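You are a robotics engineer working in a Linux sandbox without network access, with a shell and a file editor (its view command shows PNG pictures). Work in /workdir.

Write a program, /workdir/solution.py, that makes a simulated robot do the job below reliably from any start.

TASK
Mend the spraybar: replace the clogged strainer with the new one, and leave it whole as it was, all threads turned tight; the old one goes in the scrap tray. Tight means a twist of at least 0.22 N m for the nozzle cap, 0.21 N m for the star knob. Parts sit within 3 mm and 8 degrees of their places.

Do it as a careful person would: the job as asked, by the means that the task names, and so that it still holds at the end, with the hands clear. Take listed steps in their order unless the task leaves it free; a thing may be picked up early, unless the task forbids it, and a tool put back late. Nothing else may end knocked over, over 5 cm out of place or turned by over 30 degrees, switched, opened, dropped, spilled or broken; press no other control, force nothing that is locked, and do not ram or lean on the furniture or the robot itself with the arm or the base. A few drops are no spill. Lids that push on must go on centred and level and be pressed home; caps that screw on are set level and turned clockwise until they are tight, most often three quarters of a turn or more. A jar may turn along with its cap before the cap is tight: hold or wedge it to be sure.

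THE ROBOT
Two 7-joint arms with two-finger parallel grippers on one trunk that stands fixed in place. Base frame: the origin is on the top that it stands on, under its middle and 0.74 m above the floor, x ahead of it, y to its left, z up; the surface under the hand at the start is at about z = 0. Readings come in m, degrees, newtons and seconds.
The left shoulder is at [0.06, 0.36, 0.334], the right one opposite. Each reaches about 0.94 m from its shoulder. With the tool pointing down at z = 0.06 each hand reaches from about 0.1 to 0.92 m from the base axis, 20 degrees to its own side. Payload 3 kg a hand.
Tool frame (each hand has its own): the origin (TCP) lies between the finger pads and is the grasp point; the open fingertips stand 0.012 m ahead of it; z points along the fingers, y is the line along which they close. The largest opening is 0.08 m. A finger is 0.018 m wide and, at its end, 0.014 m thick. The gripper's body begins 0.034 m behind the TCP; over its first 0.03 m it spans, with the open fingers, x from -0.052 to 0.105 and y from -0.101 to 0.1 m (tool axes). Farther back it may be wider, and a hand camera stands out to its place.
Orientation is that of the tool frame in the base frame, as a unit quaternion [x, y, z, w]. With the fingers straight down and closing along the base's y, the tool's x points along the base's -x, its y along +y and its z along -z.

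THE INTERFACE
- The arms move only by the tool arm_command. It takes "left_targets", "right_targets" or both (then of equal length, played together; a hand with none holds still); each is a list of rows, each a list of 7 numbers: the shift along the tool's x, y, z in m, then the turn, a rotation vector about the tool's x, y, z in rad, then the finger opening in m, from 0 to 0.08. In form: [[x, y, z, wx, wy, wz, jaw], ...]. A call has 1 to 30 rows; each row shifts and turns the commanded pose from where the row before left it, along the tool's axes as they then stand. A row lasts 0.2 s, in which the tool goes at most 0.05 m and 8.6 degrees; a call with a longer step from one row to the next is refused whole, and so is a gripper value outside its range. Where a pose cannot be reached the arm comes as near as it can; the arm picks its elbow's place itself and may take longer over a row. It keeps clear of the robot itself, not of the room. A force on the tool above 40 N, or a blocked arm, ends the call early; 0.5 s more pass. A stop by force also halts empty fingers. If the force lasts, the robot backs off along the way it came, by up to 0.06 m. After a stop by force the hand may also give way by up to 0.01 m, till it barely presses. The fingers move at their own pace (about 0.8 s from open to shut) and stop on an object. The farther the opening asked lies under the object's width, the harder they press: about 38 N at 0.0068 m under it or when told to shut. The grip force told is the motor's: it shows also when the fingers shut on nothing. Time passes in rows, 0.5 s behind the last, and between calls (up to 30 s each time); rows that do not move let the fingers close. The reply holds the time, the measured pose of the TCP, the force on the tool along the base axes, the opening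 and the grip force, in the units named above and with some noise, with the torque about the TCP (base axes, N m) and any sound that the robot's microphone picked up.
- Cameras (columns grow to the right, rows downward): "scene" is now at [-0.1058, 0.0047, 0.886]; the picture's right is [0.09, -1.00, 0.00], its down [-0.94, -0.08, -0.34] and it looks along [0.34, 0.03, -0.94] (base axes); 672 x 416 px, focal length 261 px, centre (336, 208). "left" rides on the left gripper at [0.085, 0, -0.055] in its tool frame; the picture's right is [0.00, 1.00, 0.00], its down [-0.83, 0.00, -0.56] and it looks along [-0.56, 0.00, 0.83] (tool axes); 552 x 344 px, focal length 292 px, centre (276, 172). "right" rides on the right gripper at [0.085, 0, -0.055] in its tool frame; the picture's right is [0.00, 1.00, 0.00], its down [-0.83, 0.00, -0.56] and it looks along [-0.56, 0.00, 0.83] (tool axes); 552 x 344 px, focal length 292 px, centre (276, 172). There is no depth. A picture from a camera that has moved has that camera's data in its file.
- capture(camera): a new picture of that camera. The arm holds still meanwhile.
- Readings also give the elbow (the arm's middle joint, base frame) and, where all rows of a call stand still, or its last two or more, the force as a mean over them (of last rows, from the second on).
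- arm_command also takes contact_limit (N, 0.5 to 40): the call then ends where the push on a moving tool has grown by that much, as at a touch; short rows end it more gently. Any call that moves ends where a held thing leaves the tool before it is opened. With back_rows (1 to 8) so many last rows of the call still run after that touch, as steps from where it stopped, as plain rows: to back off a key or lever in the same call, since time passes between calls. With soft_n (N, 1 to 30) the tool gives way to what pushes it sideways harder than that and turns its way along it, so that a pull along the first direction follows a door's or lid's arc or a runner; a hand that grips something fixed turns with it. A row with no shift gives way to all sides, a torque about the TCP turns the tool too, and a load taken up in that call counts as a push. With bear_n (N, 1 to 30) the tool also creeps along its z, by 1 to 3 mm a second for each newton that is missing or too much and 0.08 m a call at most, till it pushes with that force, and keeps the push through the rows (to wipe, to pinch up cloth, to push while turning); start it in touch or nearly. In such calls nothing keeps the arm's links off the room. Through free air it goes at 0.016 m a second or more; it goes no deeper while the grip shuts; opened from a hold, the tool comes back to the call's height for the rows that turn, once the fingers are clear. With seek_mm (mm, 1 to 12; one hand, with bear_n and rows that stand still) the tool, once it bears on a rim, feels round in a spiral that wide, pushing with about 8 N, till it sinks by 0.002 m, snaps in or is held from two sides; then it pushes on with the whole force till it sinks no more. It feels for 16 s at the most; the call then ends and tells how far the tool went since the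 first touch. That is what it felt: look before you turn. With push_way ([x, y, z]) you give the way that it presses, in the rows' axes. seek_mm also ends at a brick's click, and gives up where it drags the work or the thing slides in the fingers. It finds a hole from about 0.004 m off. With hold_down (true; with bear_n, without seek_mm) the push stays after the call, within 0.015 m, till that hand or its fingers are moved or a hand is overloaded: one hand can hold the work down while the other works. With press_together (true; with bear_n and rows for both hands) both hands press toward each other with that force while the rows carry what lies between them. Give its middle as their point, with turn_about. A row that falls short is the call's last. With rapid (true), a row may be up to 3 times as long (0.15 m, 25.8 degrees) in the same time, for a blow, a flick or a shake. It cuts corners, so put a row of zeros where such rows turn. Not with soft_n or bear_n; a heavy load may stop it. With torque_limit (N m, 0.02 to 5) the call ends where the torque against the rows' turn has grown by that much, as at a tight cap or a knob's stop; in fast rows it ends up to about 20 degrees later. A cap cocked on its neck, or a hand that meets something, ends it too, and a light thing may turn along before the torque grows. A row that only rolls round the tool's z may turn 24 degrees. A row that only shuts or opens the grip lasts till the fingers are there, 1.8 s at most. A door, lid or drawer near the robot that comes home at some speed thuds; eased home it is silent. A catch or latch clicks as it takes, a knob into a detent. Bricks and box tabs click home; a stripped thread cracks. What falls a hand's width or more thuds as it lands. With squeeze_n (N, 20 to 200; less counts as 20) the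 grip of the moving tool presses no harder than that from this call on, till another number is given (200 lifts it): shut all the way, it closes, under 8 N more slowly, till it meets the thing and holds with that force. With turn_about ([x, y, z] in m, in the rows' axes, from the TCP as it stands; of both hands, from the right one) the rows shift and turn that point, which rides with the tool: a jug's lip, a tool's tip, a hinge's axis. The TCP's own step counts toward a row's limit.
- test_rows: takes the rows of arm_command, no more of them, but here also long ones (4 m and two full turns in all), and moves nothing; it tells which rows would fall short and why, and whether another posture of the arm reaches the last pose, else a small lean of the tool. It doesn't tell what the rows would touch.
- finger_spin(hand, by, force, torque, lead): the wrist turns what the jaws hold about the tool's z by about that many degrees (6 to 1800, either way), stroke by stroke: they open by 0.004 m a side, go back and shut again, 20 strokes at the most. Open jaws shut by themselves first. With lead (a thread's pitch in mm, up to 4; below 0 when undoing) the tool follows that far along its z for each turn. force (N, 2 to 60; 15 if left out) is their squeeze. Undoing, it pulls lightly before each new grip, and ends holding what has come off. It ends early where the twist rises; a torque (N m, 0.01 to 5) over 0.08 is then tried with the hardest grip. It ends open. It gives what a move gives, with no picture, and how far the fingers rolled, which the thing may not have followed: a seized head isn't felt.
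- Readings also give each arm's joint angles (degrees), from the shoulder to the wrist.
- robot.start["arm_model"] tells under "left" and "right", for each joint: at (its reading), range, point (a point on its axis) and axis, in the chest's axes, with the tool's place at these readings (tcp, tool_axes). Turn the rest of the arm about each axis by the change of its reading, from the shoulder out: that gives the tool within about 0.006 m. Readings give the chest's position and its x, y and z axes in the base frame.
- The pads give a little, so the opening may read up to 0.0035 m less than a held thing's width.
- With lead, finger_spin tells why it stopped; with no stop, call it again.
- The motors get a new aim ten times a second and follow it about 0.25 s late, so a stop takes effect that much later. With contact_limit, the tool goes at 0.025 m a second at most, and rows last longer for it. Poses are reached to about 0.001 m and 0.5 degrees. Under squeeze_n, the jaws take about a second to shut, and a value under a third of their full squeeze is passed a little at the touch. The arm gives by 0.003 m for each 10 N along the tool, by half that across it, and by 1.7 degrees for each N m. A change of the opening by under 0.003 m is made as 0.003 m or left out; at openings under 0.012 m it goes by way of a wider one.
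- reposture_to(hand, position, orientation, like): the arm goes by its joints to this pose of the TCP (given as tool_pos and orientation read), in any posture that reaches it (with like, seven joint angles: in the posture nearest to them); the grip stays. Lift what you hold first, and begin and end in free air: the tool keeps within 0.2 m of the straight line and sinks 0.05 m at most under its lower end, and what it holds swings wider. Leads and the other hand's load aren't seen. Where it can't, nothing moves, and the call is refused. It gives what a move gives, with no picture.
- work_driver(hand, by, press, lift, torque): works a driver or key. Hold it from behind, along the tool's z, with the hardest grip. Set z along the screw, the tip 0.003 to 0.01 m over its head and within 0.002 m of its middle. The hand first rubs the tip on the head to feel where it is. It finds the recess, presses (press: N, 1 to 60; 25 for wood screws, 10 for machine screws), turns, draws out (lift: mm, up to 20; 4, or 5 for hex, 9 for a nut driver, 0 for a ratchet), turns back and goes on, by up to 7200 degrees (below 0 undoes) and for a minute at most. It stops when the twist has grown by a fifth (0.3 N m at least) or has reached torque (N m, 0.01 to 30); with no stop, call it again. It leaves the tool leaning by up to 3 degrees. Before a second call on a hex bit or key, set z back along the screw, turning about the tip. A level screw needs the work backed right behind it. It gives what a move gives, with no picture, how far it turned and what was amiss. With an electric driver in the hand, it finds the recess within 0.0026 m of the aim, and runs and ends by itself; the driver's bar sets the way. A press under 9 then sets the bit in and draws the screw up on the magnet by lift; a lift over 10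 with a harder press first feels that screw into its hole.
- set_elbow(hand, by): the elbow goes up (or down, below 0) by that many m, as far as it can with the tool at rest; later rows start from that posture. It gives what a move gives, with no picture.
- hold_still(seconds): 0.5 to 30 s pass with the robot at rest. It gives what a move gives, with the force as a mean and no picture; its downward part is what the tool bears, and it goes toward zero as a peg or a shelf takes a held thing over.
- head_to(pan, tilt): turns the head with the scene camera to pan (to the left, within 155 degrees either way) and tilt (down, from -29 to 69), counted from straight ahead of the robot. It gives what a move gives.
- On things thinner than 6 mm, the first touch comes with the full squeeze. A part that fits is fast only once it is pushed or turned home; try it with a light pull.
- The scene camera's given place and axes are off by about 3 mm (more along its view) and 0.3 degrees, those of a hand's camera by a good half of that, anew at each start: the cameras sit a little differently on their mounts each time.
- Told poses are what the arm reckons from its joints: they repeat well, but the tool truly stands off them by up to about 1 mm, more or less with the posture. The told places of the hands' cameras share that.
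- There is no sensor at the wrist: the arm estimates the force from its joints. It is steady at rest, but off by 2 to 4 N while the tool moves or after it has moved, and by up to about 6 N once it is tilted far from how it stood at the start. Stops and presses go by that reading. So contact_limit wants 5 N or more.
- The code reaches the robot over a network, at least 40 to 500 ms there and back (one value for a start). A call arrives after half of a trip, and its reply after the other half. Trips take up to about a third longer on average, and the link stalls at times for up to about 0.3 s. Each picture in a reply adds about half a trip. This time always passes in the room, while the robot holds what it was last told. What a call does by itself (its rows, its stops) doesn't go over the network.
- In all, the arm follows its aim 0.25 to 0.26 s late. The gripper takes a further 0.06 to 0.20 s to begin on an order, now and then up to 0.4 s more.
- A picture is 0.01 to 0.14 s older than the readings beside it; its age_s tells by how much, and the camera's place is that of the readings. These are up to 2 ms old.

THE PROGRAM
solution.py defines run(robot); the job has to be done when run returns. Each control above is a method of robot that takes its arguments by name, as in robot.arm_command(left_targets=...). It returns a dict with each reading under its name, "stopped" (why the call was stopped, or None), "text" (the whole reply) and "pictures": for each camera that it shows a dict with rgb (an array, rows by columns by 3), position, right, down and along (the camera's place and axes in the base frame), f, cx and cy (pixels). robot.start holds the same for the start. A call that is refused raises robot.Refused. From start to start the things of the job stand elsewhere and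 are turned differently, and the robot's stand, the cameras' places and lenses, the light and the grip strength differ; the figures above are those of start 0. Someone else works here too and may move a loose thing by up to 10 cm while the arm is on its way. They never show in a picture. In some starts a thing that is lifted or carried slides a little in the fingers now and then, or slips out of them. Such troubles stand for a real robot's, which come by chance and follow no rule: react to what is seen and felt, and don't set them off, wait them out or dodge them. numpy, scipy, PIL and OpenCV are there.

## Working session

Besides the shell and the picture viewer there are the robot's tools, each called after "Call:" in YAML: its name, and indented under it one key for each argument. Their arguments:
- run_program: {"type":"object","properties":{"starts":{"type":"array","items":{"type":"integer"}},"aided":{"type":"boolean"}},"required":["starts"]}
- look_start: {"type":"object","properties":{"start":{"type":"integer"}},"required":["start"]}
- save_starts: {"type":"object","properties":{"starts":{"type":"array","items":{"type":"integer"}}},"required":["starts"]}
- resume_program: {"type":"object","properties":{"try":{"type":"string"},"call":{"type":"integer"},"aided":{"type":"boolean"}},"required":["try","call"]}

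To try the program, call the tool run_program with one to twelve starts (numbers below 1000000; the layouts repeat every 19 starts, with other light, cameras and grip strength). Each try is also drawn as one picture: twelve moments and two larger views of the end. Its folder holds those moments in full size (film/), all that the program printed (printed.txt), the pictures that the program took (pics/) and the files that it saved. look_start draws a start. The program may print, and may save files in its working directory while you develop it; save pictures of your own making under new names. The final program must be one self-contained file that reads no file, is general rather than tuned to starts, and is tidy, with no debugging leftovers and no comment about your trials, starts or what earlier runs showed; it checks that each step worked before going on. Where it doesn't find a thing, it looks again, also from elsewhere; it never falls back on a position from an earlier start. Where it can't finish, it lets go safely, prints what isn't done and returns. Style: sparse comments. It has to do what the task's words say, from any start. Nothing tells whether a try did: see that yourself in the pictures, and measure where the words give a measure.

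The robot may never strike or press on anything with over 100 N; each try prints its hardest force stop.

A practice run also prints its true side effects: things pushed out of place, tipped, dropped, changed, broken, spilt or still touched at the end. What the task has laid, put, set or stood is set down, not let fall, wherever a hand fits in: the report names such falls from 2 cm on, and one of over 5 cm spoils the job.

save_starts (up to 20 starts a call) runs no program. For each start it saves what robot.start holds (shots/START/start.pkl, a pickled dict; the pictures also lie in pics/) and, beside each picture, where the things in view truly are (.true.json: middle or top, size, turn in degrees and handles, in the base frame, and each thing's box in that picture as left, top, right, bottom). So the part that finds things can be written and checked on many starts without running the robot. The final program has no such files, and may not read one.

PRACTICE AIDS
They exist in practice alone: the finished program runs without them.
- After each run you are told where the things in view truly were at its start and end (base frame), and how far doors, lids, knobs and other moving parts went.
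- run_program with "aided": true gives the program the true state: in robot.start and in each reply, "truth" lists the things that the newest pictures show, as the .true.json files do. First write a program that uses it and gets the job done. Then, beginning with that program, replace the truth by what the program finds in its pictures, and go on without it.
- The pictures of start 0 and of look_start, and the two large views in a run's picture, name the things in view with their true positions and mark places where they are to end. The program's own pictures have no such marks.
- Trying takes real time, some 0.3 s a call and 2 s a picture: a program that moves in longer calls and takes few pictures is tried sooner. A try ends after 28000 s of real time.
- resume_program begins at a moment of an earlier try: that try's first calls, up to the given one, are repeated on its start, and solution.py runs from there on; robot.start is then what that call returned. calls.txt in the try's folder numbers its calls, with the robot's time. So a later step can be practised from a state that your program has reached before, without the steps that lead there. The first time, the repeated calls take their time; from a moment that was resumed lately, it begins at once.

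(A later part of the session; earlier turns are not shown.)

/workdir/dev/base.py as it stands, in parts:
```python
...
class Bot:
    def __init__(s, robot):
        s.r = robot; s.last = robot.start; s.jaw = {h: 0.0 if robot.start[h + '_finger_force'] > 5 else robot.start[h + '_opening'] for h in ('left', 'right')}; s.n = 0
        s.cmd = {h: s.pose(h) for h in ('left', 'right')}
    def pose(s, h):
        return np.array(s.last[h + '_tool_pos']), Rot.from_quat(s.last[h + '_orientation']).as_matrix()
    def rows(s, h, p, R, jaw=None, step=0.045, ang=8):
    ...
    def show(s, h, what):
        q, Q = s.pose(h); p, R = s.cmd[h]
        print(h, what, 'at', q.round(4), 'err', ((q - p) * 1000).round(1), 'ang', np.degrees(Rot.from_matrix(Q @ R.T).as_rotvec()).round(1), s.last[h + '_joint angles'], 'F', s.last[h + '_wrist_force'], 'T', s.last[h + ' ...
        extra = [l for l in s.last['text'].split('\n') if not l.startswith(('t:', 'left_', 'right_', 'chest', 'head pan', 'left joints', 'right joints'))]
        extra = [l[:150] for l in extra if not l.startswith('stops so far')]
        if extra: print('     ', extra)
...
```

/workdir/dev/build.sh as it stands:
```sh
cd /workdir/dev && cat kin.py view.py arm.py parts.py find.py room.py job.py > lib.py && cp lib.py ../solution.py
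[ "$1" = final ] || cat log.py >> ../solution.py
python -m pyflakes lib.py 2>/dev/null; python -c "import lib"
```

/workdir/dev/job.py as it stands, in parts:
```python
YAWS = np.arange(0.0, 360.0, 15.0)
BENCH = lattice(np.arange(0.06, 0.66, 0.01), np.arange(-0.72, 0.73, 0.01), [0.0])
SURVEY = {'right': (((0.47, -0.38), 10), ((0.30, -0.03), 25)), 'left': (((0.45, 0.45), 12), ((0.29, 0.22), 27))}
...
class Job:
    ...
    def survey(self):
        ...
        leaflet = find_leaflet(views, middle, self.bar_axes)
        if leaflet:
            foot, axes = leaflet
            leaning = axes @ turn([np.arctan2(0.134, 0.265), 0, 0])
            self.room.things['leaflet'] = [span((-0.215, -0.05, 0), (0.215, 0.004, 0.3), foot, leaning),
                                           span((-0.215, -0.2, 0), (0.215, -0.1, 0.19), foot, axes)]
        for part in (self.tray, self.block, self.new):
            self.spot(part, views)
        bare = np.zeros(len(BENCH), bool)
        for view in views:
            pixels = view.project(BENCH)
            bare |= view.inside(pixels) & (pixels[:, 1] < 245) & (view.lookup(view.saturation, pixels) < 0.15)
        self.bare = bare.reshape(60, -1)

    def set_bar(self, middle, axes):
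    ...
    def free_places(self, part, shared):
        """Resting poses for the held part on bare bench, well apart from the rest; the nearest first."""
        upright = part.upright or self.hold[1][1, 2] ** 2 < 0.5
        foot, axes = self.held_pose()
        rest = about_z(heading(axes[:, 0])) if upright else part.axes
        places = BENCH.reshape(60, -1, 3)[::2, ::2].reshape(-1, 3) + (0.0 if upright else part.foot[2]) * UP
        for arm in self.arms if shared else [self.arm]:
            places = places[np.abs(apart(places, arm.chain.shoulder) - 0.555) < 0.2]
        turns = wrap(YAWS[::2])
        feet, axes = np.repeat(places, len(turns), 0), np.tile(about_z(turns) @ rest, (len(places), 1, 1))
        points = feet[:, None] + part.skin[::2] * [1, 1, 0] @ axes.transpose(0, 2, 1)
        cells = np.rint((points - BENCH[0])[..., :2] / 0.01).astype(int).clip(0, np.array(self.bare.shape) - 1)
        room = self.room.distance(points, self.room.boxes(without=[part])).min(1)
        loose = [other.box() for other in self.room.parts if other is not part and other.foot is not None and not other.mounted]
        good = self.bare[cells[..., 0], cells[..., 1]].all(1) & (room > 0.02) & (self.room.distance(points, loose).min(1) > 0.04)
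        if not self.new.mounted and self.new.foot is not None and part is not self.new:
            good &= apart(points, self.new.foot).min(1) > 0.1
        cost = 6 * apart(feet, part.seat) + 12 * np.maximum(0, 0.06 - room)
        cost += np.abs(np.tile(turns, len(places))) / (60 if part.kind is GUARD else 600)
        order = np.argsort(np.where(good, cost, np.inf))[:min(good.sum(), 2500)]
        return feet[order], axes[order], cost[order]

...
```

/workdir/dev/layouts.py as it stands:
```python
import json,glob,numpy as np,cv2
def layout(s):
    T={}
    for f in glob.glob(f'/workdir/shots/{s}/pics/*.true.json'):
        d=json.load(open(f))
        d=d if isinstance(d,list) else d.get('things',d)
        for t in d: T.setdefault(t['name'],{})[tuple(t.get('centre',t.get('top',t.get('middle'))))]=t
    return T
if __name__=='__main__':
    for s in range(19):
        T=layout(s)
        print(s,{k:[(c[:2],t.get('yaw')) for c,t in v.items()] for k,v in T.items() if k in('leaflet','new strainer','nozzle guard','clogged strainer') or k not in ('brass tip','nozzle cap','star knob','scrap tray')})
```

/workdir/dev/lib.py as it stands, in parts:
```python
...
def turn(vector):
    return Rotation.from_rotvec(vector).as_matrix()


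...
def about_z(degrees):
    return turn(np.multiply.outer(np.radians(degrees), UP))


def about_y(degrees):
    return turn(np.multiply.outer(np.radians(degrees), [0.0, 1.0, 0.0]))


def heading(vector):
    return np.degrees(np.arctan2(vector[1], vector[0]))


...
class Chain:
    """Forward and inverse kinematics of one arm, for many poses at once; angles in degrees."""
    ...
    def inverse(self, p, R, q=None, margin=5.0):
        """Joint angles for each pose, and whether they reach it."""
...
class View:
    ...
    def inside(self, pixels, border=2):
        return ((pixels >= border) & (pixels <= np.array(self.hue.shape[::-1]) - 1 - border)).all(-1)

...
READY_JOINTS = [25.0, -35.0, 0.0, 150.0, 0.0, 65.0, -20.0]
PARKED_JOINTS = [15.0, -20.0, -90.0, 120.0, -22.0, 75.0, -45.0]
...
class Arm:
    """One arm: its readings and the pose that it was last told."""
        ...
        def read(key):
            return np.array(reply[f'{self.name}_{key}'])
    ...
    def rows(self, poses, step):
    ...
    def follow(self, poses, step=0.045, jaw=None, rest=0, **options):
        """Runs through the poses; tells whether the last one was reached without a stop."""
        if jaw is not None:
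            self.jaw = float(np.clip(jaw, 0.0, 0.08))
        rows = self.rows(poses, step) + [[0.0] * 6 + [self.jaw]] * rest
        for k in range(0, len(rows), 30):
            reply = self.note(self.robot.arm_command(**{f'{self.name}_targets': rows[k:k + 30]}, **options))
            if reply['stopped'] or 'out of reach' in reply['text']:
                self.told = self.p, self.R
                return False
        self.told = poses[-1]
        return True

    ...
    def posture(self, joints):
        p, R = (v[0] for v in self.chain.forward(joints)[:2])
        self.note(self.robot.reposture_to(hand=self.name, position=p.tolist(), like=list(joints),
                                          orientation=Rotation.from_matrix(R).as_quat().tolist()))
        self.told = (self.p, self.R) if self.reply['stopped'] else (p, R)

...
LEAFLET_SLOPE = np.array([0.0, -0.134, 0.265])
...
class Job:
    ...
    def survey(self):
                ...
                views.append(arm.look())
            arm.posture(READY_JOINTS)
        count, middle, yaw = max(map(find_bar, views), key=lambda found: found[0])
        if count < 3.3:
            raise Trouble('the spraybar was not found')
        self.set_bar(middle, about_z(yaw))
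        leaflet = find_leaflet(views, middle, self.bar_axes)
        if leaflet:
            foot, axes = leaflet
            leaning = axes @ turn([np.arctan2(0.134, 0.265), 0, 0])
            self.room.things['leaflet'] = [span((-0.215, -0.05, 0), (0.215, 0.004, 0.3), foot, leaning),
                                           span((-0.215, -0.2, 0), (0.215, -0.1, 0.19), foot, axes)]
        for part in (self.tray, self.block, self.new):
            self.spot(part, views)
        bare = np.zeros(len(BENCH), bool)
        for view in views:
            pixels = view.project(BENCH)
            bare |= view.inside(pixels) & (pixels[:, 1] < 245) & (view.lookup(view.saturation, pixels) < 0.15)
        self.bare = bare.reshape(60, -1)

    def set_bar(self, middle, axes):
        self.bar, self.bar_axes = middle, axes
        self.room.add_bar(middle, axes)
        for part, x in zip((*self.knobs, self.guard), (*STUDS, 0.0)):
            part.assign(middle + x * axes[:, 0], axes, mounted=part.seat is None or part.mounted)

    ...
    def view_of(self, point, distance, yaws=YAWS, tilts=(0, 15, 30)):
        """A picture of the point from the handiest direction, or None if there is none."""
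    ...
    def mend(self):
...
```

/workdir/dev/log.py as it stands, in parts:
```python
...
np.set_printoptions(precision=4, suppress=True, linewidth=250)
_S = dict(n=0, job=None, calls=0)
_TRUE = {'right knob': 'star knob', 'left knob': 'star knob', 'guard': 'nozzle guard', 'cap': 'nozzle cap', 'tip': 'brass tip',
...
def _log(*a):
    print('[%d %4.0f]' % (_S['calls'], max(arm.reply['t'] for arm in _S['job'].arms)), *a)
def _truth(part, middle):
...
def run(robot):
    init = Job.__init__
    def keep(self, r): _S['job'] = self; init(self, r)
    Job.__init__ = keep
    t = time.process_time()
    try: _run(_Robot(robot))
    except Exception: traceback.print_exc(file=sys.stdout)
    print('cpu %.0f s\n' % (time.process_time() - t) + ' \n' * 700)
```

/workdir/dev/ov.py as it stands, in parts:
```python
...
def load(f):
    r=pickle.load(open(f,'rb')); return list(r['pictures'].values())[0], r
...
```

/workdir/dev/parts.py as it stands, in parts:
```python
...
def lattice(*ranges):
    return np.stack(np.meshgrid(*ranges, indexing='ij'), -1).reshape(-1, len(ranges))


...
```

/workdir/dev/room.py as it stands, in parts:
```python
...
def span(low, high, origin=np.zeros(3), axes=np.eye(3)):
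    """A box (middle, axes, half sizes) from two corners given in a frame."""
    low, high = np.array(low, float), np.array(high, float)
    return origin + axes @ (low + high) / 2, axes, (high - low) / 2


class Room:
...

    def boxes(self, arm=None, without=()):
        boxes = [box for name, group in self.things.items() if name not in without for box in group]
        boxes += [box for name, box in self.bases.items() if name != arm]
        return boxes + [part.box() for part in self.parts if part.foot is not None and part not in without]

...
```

```bash
cd /workdir && python - <<'E'
s=open('dev/job.py').read()
s=s.replace("BENCH = lattice(np.arange(0.06, 0.66, 0.01), np.arange(-0.72, 0.73, 0.01), [0.0])","BENCH = lattice(np.arange(6, 66), np.arange(-72, 73), [0]).reshape(60, -1, 3) * 0.01")
s=s.replace('''        bare = np.zeros(len(BENCH), bool)
''','''        self.bare = np.zeros(BENCH.shape[:2], bool)
''').replace("            bare |= view.inside(pixels) & (pixels[:, 1] < 245)","            self.bare |= view.inside(pixels) & (pixels[..., 1] < 245)").replace("        self.bare = bare.reshape(60, -1)\n","")
s=s.replace("BENCH.reshape(60, -1, 3)[::2, ::2]","BENCH[::2, ::2]").replace("points - BENCH[0])","points - BENCH[0, 0])")
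open('dev/job.py','w').write(s)
E
sh dev/build.sh; wc -l dev/*.py | tail -20
```

```text
   107 dev/arm.py
    57 dev/base.py
    41 dev/dbg.py
   169 dev/find.py
   535 dev/job.py
   110 dev/kin.py
    12 dev/layouts.py
  1181 dev/lib.py
    52 dev/log.py
    11 dev/mont.py
    17 dev/ortho.py
    16 dev/ov.py
    77 dev/parts.py
   113 dev/room.py
    19 dev/t_kin.py
    70 dev/view.py
  2587 total
```

Call:
run_program:
  starts: [4]
  aided: true

```text
start 4: the program ran to its end; ended at 246 s after 35 calls; force stops 0; side effects: wj knob2 is still touched; picture: runs/017_start4/film.png
truly, at the start (base frame, m): new strainer middle [0.21, 0.078, 0.017], turned 91.0 degrees; brass tip middle [0.31, 0.145, 0.09], turned -90.0 degrees; brass tip middle [0.31, 0.055, 0.09], turned -90.0 degrees; brass tip middle [0.31, -0.035, 0.09], turned -90.0 degrees; nozzle guard middle [0.31, 0.1, 0.089], turned -90.0 degrees; star knob middle [0.31, 0.288, 0.105], turned -90.0 degrees; star knob middle [0.31, -0.088, 0.105], turned -90.0 degrees; scrap tray top [0.31, -0.235, 0.004], turned -90.0 degrees; leaflet middle [0.635, 0.126, 0.133], turned -71.0 degrees; strainer block middle [0.3, 0.39, 0.015], turned -90.0 degrees; scrap tray middle [0.31, -0.235, 0.014], turned -90.0 degrees
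truly, at the end (base frame, m): new strainer middle [0.21, 0.078, 0.017], turned 91.0 degrees; brass tip middle [0.31, -0.035, 0.09], turned -90.0 degrees; nozzle guard middle [0.31, 0.1, 0.089], turned -90.0 degrees; star knob middle [0.31, -0.088, 0.12], turned -5.0 degrees; leaflet middle [0.635, 0.126, 0.133], turned -71.0 degrees
[16   29] spot tray True [ 0.312 -0.235  0.   ] 
[16   29] spot block True [0.297 0.39  0.   ] 
[16   29] spot new strainer True [0.207 0.078 0.   ] 
[25   48] calibrated [-0.3  1.8  0.5] [ 0.3092 -0.0884  0.    ]
[31   54]    ! unscrew strip ['fingers rolled: -800.0']
[32  119]    ! unscrew strip ['fingers rolled: -720.0']
[33  183]    ! unscrew strip ['fingers rolled: -720.0', 'stopped: it has come off its thread and is still held']
[34  244] hold right knob l [ 0.31  -0.088  0.124] yaw 74 tilt -0 q [102  19 -40 134  23  33 119] op 0.0307 true-belief [-0.5 -0.4  2.5] tilt 0/0 yaw -5.0/-90 fit [0.4, 2.1, 0.4, 0.58] 
Not done: no room for the right knob
cpu 3 s
```

```bash
cd /workdir; grep -v '^ *$' $(ls -d runs/*_start4 | tail -1)/printed.txt | cut -c1-230
```

```text
[16   29] spot tray True [ 0.312 -0.235  0.   ] 
[16   29] spot block True [0.297 0.39  0.   ] 
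[16   29] spot new strainer True [0.207 0.078 0.   ] 
[25   48] calibrated [-0.3  1.8  0.5] [ 0.3092 -0.0884  0.    ]
[31   54]    ! unscrew strip ['fingers rolled: -800.0']
[32  119]    ! unscrew strip ['fingers rolled: -720.0']
[33  183]    ! unscrew strip ['fingers rolled: -720.0', 'stopped: it has come off its thread and is still held']
[34  244] hold right knob l [ 0.31  -0.088  0.124] yaw 74 tilt -0 q [102  19 -40 134  23  33 119] op 0.0307 true-belief [-0.5 -0.4  2.5] tilt 0/0 yaw -5.0/-90 fit [0.4, 2.1, 0.4, 0.58] 
Not done: no room for the right knob
cpu 3 s
```

```bash
cd /workdir && python - <<'E'
s=open('dev/log.py').read()
s=s.replace("    print('[%d %4.0f]' % (_S['calls'], max(arm.reply['t'] for arm in _S['job'].arms)), *a)","    print('[%d %4.0f]' % (_S['calls'], max(arm.reply['t'] for arm in _S['job'].arms)), *a, file=_LOG, flush=True)")
s=s.replace("_S = dict(","_LOG = open('log.txt', 'w')\n_print = print\ndef print(*a, **kw):\n    _print(*a, **kw)\n    if 'file' not in kw: _log('PRINT', *a)\n_S = dict(")
s=s.replace("except Exception: traceback.print_exc(file=sys.stdout)","except Exception as e: traceback.print_exc(file=_LOG); print('CRASH', repr(e))")
s=s.replace("    print('cpu %.0f s\\n' % (time.process_time() - t) + ' \\n' * 700)","    _log('cpu %.0f s' % (time.process_time() - t))")
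open('dev/log.py','w').write(s)
E
cat > dev/fake.py <<'E'
"""Kinematic dry run of the planner on the true layouts."""
import sys,pickle,time; sys.path.insert(0,'/workdir/dev')
from lib import *
import lib
from layouts import layout
np.set_printoptions(precision=3,suppress=True,linewidth=200)
EXTRA={9:(.317,.233)}
class Fake:
    class Refused(Exception): pass
    def __init__(s,n):
        s.start=pickle.load(open(f'/workdir/shots/{n}/start.pkl','rb')); s.state=dict(s.start); s.state['text']=''; s.state['stopped']=None
        s.ch={k:Chain(s.start,k) for k in('left','right')}; s.trace=[]; s.rows=0
    def put(s,h,p,R,q):
        s.state[h+'_tool_pos']=p; s.state[h+'_orientation']=Rotation.from_matrix(R).as_quat(); s.state[h+'_joint angles']=q
    def arm_command(s,**kw):
        h='left' if 'left_targets' in kw else 'right'; rows=kw[h+'_targets']
        p=np.array(s.state[h+'_tool_pos']); R=Rotation.from_quat(s.state[h+'_orientation']).as_matrix(); P=[];RR=[]
        for r in rows:
            assert np.linalg.norm(r[:3])<=.05 and np.linalg.norm(r[3:6])<=np.radians(8.6)
            p=p+R@r[:3]; R=R@turn(r[3:6]); P.append(p); RR.append(R); s.trace.append((h,p,s.job.held and s.job.held.name)); s.rows+=1
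        q,ok=s.ch[h].inverse(np.array(P),np.array(RR),margin=1)
        if not ok.all(): print('     (fake: IK fails at',np.array(P)[~ok][0],')')
        s.put(h,p,R,q[-1]); jaw=rows[-1][6]
        s.state[h+'_opening']=jaw if jaw>0 else s.width; s.state['text']=''
        return dict(s.state)
    def reposture_to(s,hand,position,orientation,like):
        s.put(hand,np.array(position),Rotation.from_quat(orientation).as_matrix(),np.array(like)); return dict(s.state)
    def finger_spin(s,hand,by,**kw):
        r=dict(s.state); r['text']='come off torque asked'; s.width=.032
        if by<0:
            r[hand+'_opening']=.032; r[hand+'_finger_force']=28; s.state[hand+'_tool_pos']=r[hand+'_tool_pos']=np.array(r[hand+'_tool_pos'])+[0,0,.009]
        return r
def pose(arm): return '%s %s y%.0f t%.0f q%s'%(arm.name[0],arm.p.round(3),heading([arm.R[1,1],-arm.R[0,1]]),np.degrees(np.arcsin(arm.R[2,0])),arm.q.round().astype(int))
class Dry(Job):
    verbose=True
    def survey(s):
        T=s.T; b=np.array(list(T['nozzle guard'])[0])*[1,1,0]; s.set_bar(b,about_z(90))
        s.arm=s.arms[1]; s.arm.posture(READY_JOINTS); s.arms[0].posture(PARKED_JOINTS)
        L=list(T['leaflet'].values())[0]; A=about_z(L['yaw']+180); s.room.add_leaflet(np.array(L['centre'])*[1,1,0]+.0965*A[:,1],A)
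        s.tray.foot=b+[0,-.335,0]; s.block.foot=b+[-.01,.29,0]
        for t in T.get('strainer block',{}).values(): s.block.foot=np.array(t['centre'])*[1,1,0]; s.block.axes=about_z(t['yaw']+90)
        c=s.strainer or (list(T['new strainer'])[0] if 'new strainer' in T else EXTRA.get(s.n,(b[0]-.07,b[1]+.2)))
        s.new.foot=np.array([c[0],c[1],0])
        if s.n==11 and not s.strainer: s.new.axes=about_y(82); s.new.foot=np.array(c)-.017*s.new.axes[:,2]
        s.bare=np.ones(BENCH.shape[:2],bool)
    def spot(s,*a,**k): return True
    def look_at_hold(s,**k): return False
    def calibrate(s,knob): return knob.seat
    def find_clogged(s): s.view_of(s.bar+[0,0,.05],.3); return .045
    def grips(s,part,*a):
        out=super().grips(part,*a); s.robot.width=out[2]; return out
    def grasped(s,part,*a):
        if s.verbose and (s.verbose>1 or part in(s.new,s.old)): print('   take',part.name,pose(s.arm))
        super().grasped(part,*a)
    def let_go(s):
        if s.verbose and (s.verbose>1 or s.held in(s.new,s.old,s.guard)): print('   put ',s.held.name,pose(s.arm))
        super().let_go()
    def in_place(s,*a,**k): return True
Arm.look=lambda s:None
lib.find_level=lambda v,p,f,m=0:(f,0)
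def dry(n,verbose=1,strainer=None):
    r=Fake(n); j=Dry(r); r.job=j; j.robot=r; j.T=layout(n); j.n=n; j.verbose=verbose; j.strainer=strainer; t=time.time()
    print('layout',n)
    try: j.mend()
    except Trouble as e: print('   TROUBLE',e)
    z={}
    for h,p,w in r.trace:
        if w: z[w]=max(z.get(w,0),p[2])
    print('   rows',r.rows,'cpu %.0f'%(time.time()-t),'top',{k[:5]:round(float(v),2) for k,v in z.items()})
    return r,j
if __name__=='__main__':
    for n in sys.argv[2:]: dry(int(n),int(sys.argv[1]))
E
python - <<'E'
s=open('/workdir/dev/job.py').read()
a=s.index("            foot, axes = leaflet\n"); b=s.index("        for part in (self.tray, self.block, self.new):")
s=s[:a]+"            self.room.add_leaflet(*leaflet)\n"+s[b:]
open('/workdir/dev/job.py','w').write(s)
s=open('/workdir/dev/room.py').read()
s=s.replace('''    def boxes(self''','''    def add_leaflet(self, foot, axes):
        leaning = axes @ turn([np.arctan2(-LEAFLET_SLOPE[1], LEAFLET_SLOPE[2]), 0, 0])
        self.things['leaflet'] = [span((-0.215, -0.05, 0), (0.215, 0.004, 0.3), foot, leaning),
                                  span((-0.215, -0.2, 0), (0.215, -0.1, 0.19), foot, axes)]

    def boxes(self''')
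open('/workdir/dev/room.py','w').write(s)
E
sh dev/build.sh; cd dev && python fake.py 2 4
```

```text
layout 4
   take right knob l [ 0.31  -0.088  0.121] y-180 t0 q[  61   16    0  135    0   29 -119]
   put  right knob l [ 0.42  -0.02   0.012] y-180 t0 q[  47   32    0  130    0   18 -133]
   take left knob r [0.31  0.288 0.121] y-0 t-0 q[69 41  0 92  0 47 69]
   put  left knob r [0.4   0.18  0.012] y180 t-0 q[  58   44    0  104    0   31 -122]
   take guard r [0.31  0.1   0.097] y90 t-0 q[ 61  19   0 133   0  28 -29]
   put  guard r [ 0.46  -0.3    0.013] y90 t-0 q[  9  23   0 152   0   6 -81]
   take cap r [0.31  0.145 0.093] y-0 t-0 q[ 64  26   0 124   0  30  64]
   put  cap r [0.22  0.2   0.019] y-0 t-0 q[ 74  37   0 118   0  25  74]
   take tip r [0.31  0.145 0.099] y15 t-0 q[ 64  24   0 124   0  32  49]
   put  tip r [0.44  0.1   0.021] y45 t-0 q[ 50  38   0 115   0  27   5]
   take clogged strainer r [0.31  0.145 0.088] y30 t-0 q[ 64  25   0 124   0  30  34]
   TROUBLE no way to [ 0.34 -0.22  0.05]
   rows 322 cpu 5 top {'right': 0.14, 'left ': 0.14, 'guard': 0.14, 'cap': 0.14, 'tip': 0.13, 'clogg': 0.12}
```

```bash
cd /workdir && ls -la . dev runs | head -100 && wc -l dev/*.py && cat dev/build.sh
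```

```text
.:
total 88
drwxr-xr-x  7 agent agent  4096 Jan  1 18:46 .
drwxr-xr-x 22 root  root   4096 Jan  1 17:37 ..
drwxr-xr-x  2 agent agent  4096 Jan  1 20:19 dev
drwxr-xr-x  2 agent agent  4096 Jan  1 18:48 pics
drwxr-xr-x 26 agent agent  4096 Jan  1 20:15 runs
drwxr-xr-x 21 agent agent  4096 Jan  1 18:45 shots
-rw-r--r--  1 agent agent 59202 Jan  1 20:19 solution.py
drwxr-xr-x  3 agent agent  4096 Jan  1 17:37 start0

dev:
total 184
drwxr-xr-x 2 agent agent  4096 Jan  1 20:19 .
drwxr-xr-x 7 agent agent  4096 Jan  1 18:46 ..
-rw-r--r-- 1 agent agent  4727 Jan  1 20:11 arm.py
-rw-r--r-- 1 agent agent  3393 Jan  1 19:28 base.py
-rw-r--r-- 1 agent agent   225 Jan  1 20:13 build.sh
-rw-r--r-- 1 agent agent  1970 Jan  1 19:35 dbg.py
-rw-r--r-- 1 agent agent  4197 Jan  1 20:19 fake.py
-rw-r--r-- 1 agent agent  8195 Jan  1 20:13 find.py
-rw-r--r-- 1 agent agent 25342 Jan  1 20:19 job.py
-rw-r--r-- 1 agent agent  4140 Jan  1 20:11 kin.py
-rw-r--r-- 1 agent agent   609 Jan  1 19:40 layouts.py
-rw-r--r-- 1 agent agent 55369 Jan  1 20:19 lib.py
-rw-r--r-- 1 agent agent   113 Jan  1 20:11 lib.sh
-rw-r--r-- 1 agent agent  3833 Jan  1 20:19 log.py
-rw-r--r-- 1 agent agent   542 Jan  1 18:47 mont.py
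-rw-r--r-- 1 agent agent  1007 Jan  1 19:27 ortho.py
-rw-r--r-- 1 agent agent   995 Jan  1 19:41 ov.py
-rw-r--r-- 1 agent agent  3587 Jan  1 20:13 parts.py
-rw-r--r-- 1 agent agent  6308 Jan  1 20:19 room.py
-rw-r--r-- 1 agent agent   997 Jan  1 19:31 t_kin.py
-rw-r--r-- 1 agent agent  3070 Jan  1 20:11 view.py

runs:
total 104
drwxr-xr-x 26 agent agent 4096 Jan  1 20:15 .
drwxr-xr-x  7 agent agent 4096 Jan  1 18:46 ..
drwxr-xr-x  3 agent agent 4096 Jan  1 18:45 002_start1
drwxr-xr-x  4 agent agent 4096 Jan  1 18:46 003_start4
drwxr-xr-x  4 agent agent 4096 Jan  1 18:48 004_start4
drwxr-xr-x  4 agent agent 4096 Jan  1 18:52 005_start4
drwxr-xr-x  4 agent agent 4096 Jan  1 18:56 006_start4
drwxr-xr-x  4 agent agent 4096 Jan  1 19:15 007_start4
drwxr-xr-x  4 agent agent 4096 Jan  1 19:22 008_start4
drwxr-xr-x  4 agent agent 4096 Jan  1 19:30 009_start4
drwxr-xr-x  4 agent agent 4096 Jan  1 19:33 010_start0
drwxr-xr-x  4 agent agent 4096 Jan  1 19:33 010_start18
drwxr-xr-x  4 agent agent 4096 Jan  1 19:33 010_start5
drwxr-xr-x  4 agent agent 4096 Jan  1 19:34 011_start0
drwxr-xr-x  4 agent agent 4096 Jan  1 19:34 011_start2
drwxr-xr-x  4 agent agent 4096 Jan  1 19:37 012_start0
drwxr-xr-x  4 agent agent 4096 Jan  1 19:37 012_start10
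drwxr-xr-x  4 agent agent 4096 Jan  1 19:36 012_start11
drwxr-xr-x  4 agent agent 4096 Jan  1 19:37 012_start2
drwxr-xr-x  4 agent agent 4096 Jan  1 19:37 012_start3
drwxr-xr-x  4 agent agent 4096 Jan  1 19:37 012_start9
drwxr-xr-x  4 agent agent 4096 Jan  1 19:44 013_start4
drwxr-xr-x  4 agent agent 4096 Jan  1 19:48 014_start4
drwxr-xr-x  4 agent agent 4096 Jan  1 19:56 015_start4
drwxr-xr-x  4 agent agent 4096 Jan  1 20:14 016_start4
drwxr-xr-x  4 agent agent 4096 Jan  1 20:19 017_start4
   107 dev/arm.py
    57 dev/base.py
    41 dev/dbg.py
    72 dev/fake.py
   169 dev/find.py
   532 dev/job.py
   110 dev/kin.py
    12 dev/layouts.py
  1183 dev/lib.py
    57 dev/log.py
    11 dev/mont.py
    17 dev/ortho.py
    16 dev/ov.py
    77 dev/parts.py
   118 dev/room.py
    19 dev/t_kin.py
    70 dev/view.py
  2668 total
cd /workdir/dev && cat kin.py view.py arm.py parts.py find.py room.py job.py > lib.py && cp lib.py ../solution.py
[ "$1" = final ] || cat log.py >> ../solution.py
python -m pyflakes lib.py 2>/dev/null; python -c "import lib"
```

```bash
cd /workdir/dev && cat kin.py view.py arm.py
```

```text
from dataclasses import dataclass, replace
from itertools import combinations, permutations

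import cv2
import numpy as np
from scipy.ndimage import map_coordinates
from scipy.optimize import least_squares
from scipy.spatial.transform import Rotation

UP = np.array([0.0, 0.0, 1.0])


def unit(v):
    return np.asarray(v, float) / np.linalg.norm(v)


def turn(vector):
    return Rotation.from_rotvec(vector).as_matrix()


def turn_of(matrix):
    return Rotation.from_matrix(matrix).as_rotvec()


def about_z(degrees):
    return turn(np.multiply.outer(np.radians(degrees), UP))


def about_y(degrees):
    return turn(np.multiply.outer(np.radians(degrees), [0.0, 1.0, 0.0]))


def heading(vector):
    return np.degrees(np.arctan2(vector[1], vector[0]))


def apart(a, b):
    """The level distance between points."""
    return np.linalg.norm((np.asarray(a) - b)[..., :2], axis=-1)


def facing(yaw, tilt=0.0):
    """Tool axes: fingers down, the camera looking toward yaw; tilt > 0 swings the camera up."""
    return about_z(yaw) @ np.diag([-1.0, 1.0, -1.0]) @ about_y(tilt)


def wrap(degrees):
    return (degrees + 180.0) % 360.0 - 180.0


class Chain:
    """Forward and inverse kinematics of one arm, for many poses at once; angles in degrees."""

    def __init__(self, start, name):
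        model = start['arm_model'][name]
        chest, axes = np.array(start['chest position']), np.array(start['chest axes'])
        self.side = 1 if name == 'left' else -1
        self.at = np.array(model['at'])
        self.low, self.high = np.array(model['range']).T
        self.points = chest + np.array(model['point']) @ axes
        self.axes = np.array([unit(a) for a in np.array(model['axis']) @ axes])
        self.tcp = chest + np.array(model['tcp']) @ axes
        self.tool = Rotation.from_matrix((np.array(model['tool_axes']) @ axes).T).as_matrix()
        self.shoulder = self.points[0]

    def forward(self, q):
        q = np.radians(np.atleast_2d(q) - self.at)
        R, t = np.tile(np.eye(3), (len(q), 1, 1)), np.zeros((len(q), 3))
        points, axes = [], []
        for k in range(7):
            points.append(t + R @ self.points[k])
            axes.append(R @ self.axes[k])
            R = R @ turn(q[:, k:k + 1] * self.axes[k])
            t = points[-1] - R @ self.points[k]
        return t + R @ self.tcp, R @ self.tool, np.stack(points, 1), np.stack(axes, 1)

    def bearing(self, p):
        d = np.atleast_2d(p) - self.shoulder
        return np.degrees(np.arctan2(d[:, 1], d[:, 0]))

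    def seed(self, p, R):
        """The plain elbow-up posture nearest to each pose."""
        bearing = self.bearing(p)
        yaw = np.degrees(np.arctan2(-R[:, 0, 1], R[:, 1, 1]))
        middle = (self.low[6] + self.high[6]) / 2
        q = np.tile([0.0, 20.0, 0.0, 120.0, 0.0, 40.0, 0.0], (len(bearing), 1))
        q[:, 0] = -self.side * bearing
        q[:, 6] = middle + wrap(self.side * (yaw - bearing) - middle)
        return q

    def inverse(self, p, R, q=None, margin=5.0):
        """Joint angles for each pose, and whether they reach it."""
        p, R = np.atleast_2d(p), np.reshape(R, (-1, 3, 3))
        q = self.seed(p, R) if q is None else np.array(np.broadcast_to(q, (len(p), 7)), float)
        low, high = self.low + margin, self.high - margin
        low[2], high[2] = -50.0, 50.0
        weight = np.ones((len(p), 7))
        for _ in range(40):
            at, axes_now, points, axes = self.forward(q)
            miss = np.hstack([p - at, 0.3 * turn_of(R @ axes_now.transpose(0, 2, 1))])
            good = np.linalg.norm(miss, axis=1) < 5e-4
            if good.all():
                break
            J = np.concatenate([np.cross(axes, at[:, None] - points), 0.3 * axes], 2) * weight[..., None]
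            gain = np.linalg.solve(J.transpose(0, 2, 1) @ J + 2e-4 * np.eye(6), miss[..., None])
            step = np.degrees((J @ gain)[..., 0]) * weight
            q += step / np.maximum(1.0, np.abs(step).max(1, keepdims=True) / 15.0)
            weight = np.where((q < low) | (q > high), 0.2, np.minimum(1.0, weight * 1.3))
            q = np.clip(q, low, high)
        return q, good


# Hue range in degrees and least saturation, after balancing on the grey bench.
COLOURS = {
    'red': (-14, 9, 0.40),
    'orange': (9, 27, 0.62),
    'wood': (14, 33, 0.24),
    'brown': (5, 33, 0.16),
    'gold': (33, 66, 0.27),
    'blue': (200, 238, 0.33),
}


class View:
    """One picture with its camera; `mount` corrects the camera's told place and turn."""

    def __init__(self, picture, gain=None, mount=np.zeros(6)):
        rgb = np.asarray(picture['rgb'], np.float32)
        self.gain = self.balance(rgb) if gain is None else gain
        self.rgb = cv2.GaussianBlur(rgb, (0, 0), 0.7) * np.float32(self.gain / 255)
        self.hue, _, self.value = cv2.split(cv2.cvtColor(self.rgb, cv2.COLOR_RGB2HSV))
        self.white = self.rgb.min(2)
        self.saturation = (self.value - self.white) / (self.value + 0.03)
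        self.f = picture['f']
        self.centre = np.array([picture['cx'], picture['cy']]) - 0.5
        self.told_at = np.array(picture['position'], float)
        self.told_axes = Rotation.from_matrix(
            np.array([picture['right'], picture['down'], picture['along']]).T).as_matrix()
        self.remount(mount)

    @staticmethod
    def balance(rgb):
        pixels = rgb[::3, ::3].reshape(-1, 3) + 1.0
        pixels = pixels[(pixels.min(1) > 30) & (pixels.max(1) < 235)]
        ratios = np.log(pixels / pixels[:, 1:2])
        grey = np.median(ratios, 0)
        for _ in range(3):
            grey = np.median(ratios[np.abs(ratios - grey).max(1) < 0.08], 0)
        return np.exp(-grey)

    def remount(self, mount):
        self.at = self.told_at + self.told_axes @ mount[:3]
        self.axes = self.told_axes @ turn(mount[3:])

    def project(self, points):
        seen = (np.asarray(points) - self.at) @ self.axes
        return self.centre + self.f * seen[..., :2] / np.maximum(seen[..., 2:], 1e-3)

    def on_level(self, pixels, z):
        flat = (np.asarray(pixels, float) - self.centre) / self.f
        rays = np.concatenate([flat, np.ones_like(flat[..., :1])], -1) @ self.axes.T
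        return self.at + rays * (z - self.at[2]) / np.minimum(rays[..., 2:], -1e-3)

    def inside(self, pixels, border=2):
        return ((pixels >= border) & (pixels <= np.array(self.hue.shape[::-1]) - 1 - border)).all(-1)

    def lookup(self, image, pixels):
        return map_coordinates(image, [pixels[..., 1], pixels[..., 0]], order=1, mode='nearest')

    def mask(self, colour):
        low, high, least = COLOURS[colour]
        mask = ((self.hue - low) % 360 < high - low) & (self.saturation > least)
        chroma = (self.value - self.white) * mask
        return mask & (chroma > 0.42 * cv2.dilate(chroma, np.ones((5, 5), np.uint8)))

    def blobs(self, mask, least=12):
        """Outlines of the mask's patches, as pixels."""
        closed = cv2.morphologyEx(mask.astype(np.uint8), cv2.MORPH_CLOSE, np.ones((3, 3), np.uint8))
        outlines = cv2.findContours(closed, cv2.RETR_EXTERNAL, cv2.CHAIN_APPROX_NONE)[0]
        return [o[:, 0].astype(float) for o in outlines if cv2.contourArea(o) >= least]


CAMERA_AT = np.array([0.085, 0.0, -0.055])
CAMERA_ALONG = unit([-0.561, 0.0, 0.828])
READY_JOINTS = [25.0, -35.0, 0.0, 150.0, 0.0, 65.0, -20.0]
PARKED_JOINTS = [15.0, -20.0, -90.0, 120.0, -22.0, 75.0, -45.0]


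class Trouble(Exception):
    """A step that did not work."""


class Arm:
    """One arm: its readings and the pose that it was last told."""

    def __init__(self, robot, name):
        self.robot, self.name = robot, name
        self.chain = Chain(robot.start, name)
        self.note(robot.start)
        self.told = self.p, self.R
        self.jaw = self.opening
        self.gain = self.mount = None

    def note(self, reply):
        def read(key):
            return np.array(reply[f'{self.name}_{key}'])
        self.reply = reply
        self.p, self.R = read('tool_pos'), Rotation.from_quat(read('orientation')).as_matrix()
        self.force, self.torque, self.q = read('wrist_force'), read('wrist_torque'), read('joint angles')
        self.opening, self.squeeze = float(read('opening')), float(read('finger_force'))
        return reply

    def rows(self, poses, step):
        p0, R0 = self.told
        rows = []
        for p, R in poses:
            spin = turn_of(R0.T @ R)
            count = int(max(np.linalg.norm(p - p0) / step, np.linalg.norm(spin) / np.radians(8.3))) + 1
            for k in range(count):
                shift = (R0 @ turn(spin * k / count)).T @ (p - p0) / count
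                rows.append([float(v) for v in (*shift, *(spin / count), self.jaw)])
            p0, R0 = p, R
        return rows

    def follow(self, poses, step=0.045, jaw=None, rest=0, **options):
        """Runs through the poses; tells whether the last one was reached without a stop."""
        if jaw is not None:
            self.jaw = float(np.clip(jaw, 0.0, 0.08))
        rows = self.rows(poses, step) + [[0.0] * 6 + [self.jaw]] * rest
        for k in range(0, len(rows), 30):
            reply = self.note(self.robot.arm_command(**{f'{self.name}_targets': rows[k:k + 30]}, **options))
            if reply['stopped'] or 'out of reach' in reply['text']:
                self.told = self.p, self.R
                return False
        self.told = poses[-1]
        return True

    def move(self, p, R=None, **options):
        return self.follow([(np.array(p, float), self.told[1] if R is None else R)], **options)

    def shift(self, by, **options):
        return self.move(self.told[0] + by, **options)

    def settle(self, p, R, within=0.0004):
        """Moves through free air to the pose and takes out what is left of the error."""
        reached = self.move(p, R, step=0.02)
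        for _ in range(3):
            if not reached or max(np.linalg.norm(self.p - p), 0.12 * np.linalg.norm(turn_of(self.R.T @ R))) < within:
                break
            self.told = self.p, self.R
            reached = self.move(p, R)
        return reached

    def posture(self, joints):
        p, R = (v[0] for v in self.chain.forward(joints)[:2])
        self.note(self.robot.reposture_to(hand=self.name, position=p.tolist(), like=list(joints),
                                          orientation=Rotation.from_matrix(R).as_quat().tolist()))
        self.told = (self.p, self.R) if self.reply['stopped'] else (p, R)

    def spin(self, **options):
        reply = self.note(self.robot.finger_spin(hand=self.name, **options))
        self.told = self.p, self.R
        self.jaw = 0.0 if self.squeeze > 5 else self.opening
        return reply['text']

    def look(self):
        picture = self.robot.capture(camera=self.name)['pictures'][self.name]
        view = View(picture, self.gain, np.zeros(6) if self.mount is None else self.mount)
        self.gain = view.gain
        return view

    def sweep(self, p0, R0, q0, p1, R1, q1):
        """Poses along an arc round the shoulder, rolling the way that the last joint allows."""
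        hub = self.chain.shoulder
        (r0, a0), (r1, a1) = ((np.hypot(*(p - hub)[:2]), self.chain.bearing(p)[0]) for p in (p0, p1))
        roll = self.chain.side * (q1[6] - q0[6]) + a1 - a0
        change = R1 @ R0.T
        plain = np.degrees(np.arctan2(change[1, 0] - change[0, 1], change[0, 0] + change[1, 1]))
        roll += wrap(plain - roll)
        lean = turn_of(R0.T @ about_z(-roll) @ R1)
        count = int(max(np.linalg.norm(p1 - p0) / 0.035, (abs(roll) + np.degrees(np.linalg.norm(lean))) / 8.0)) + 1
        poses = []
        for s in np.arange(1, count + 1) / count:
            r, a = r0 + s * (r1 - r0), np.radians(a0 + s * (a1 - a0))
            p = np.array([hub[0] + r * np.cos(a), hub[1] + r * np.sin(a), p0[2] + s * (p1[2] - p0[2])])
            poses.append((p, about_z(s * roll) @ R0 @ turn(s * lean)))
        return poses
```

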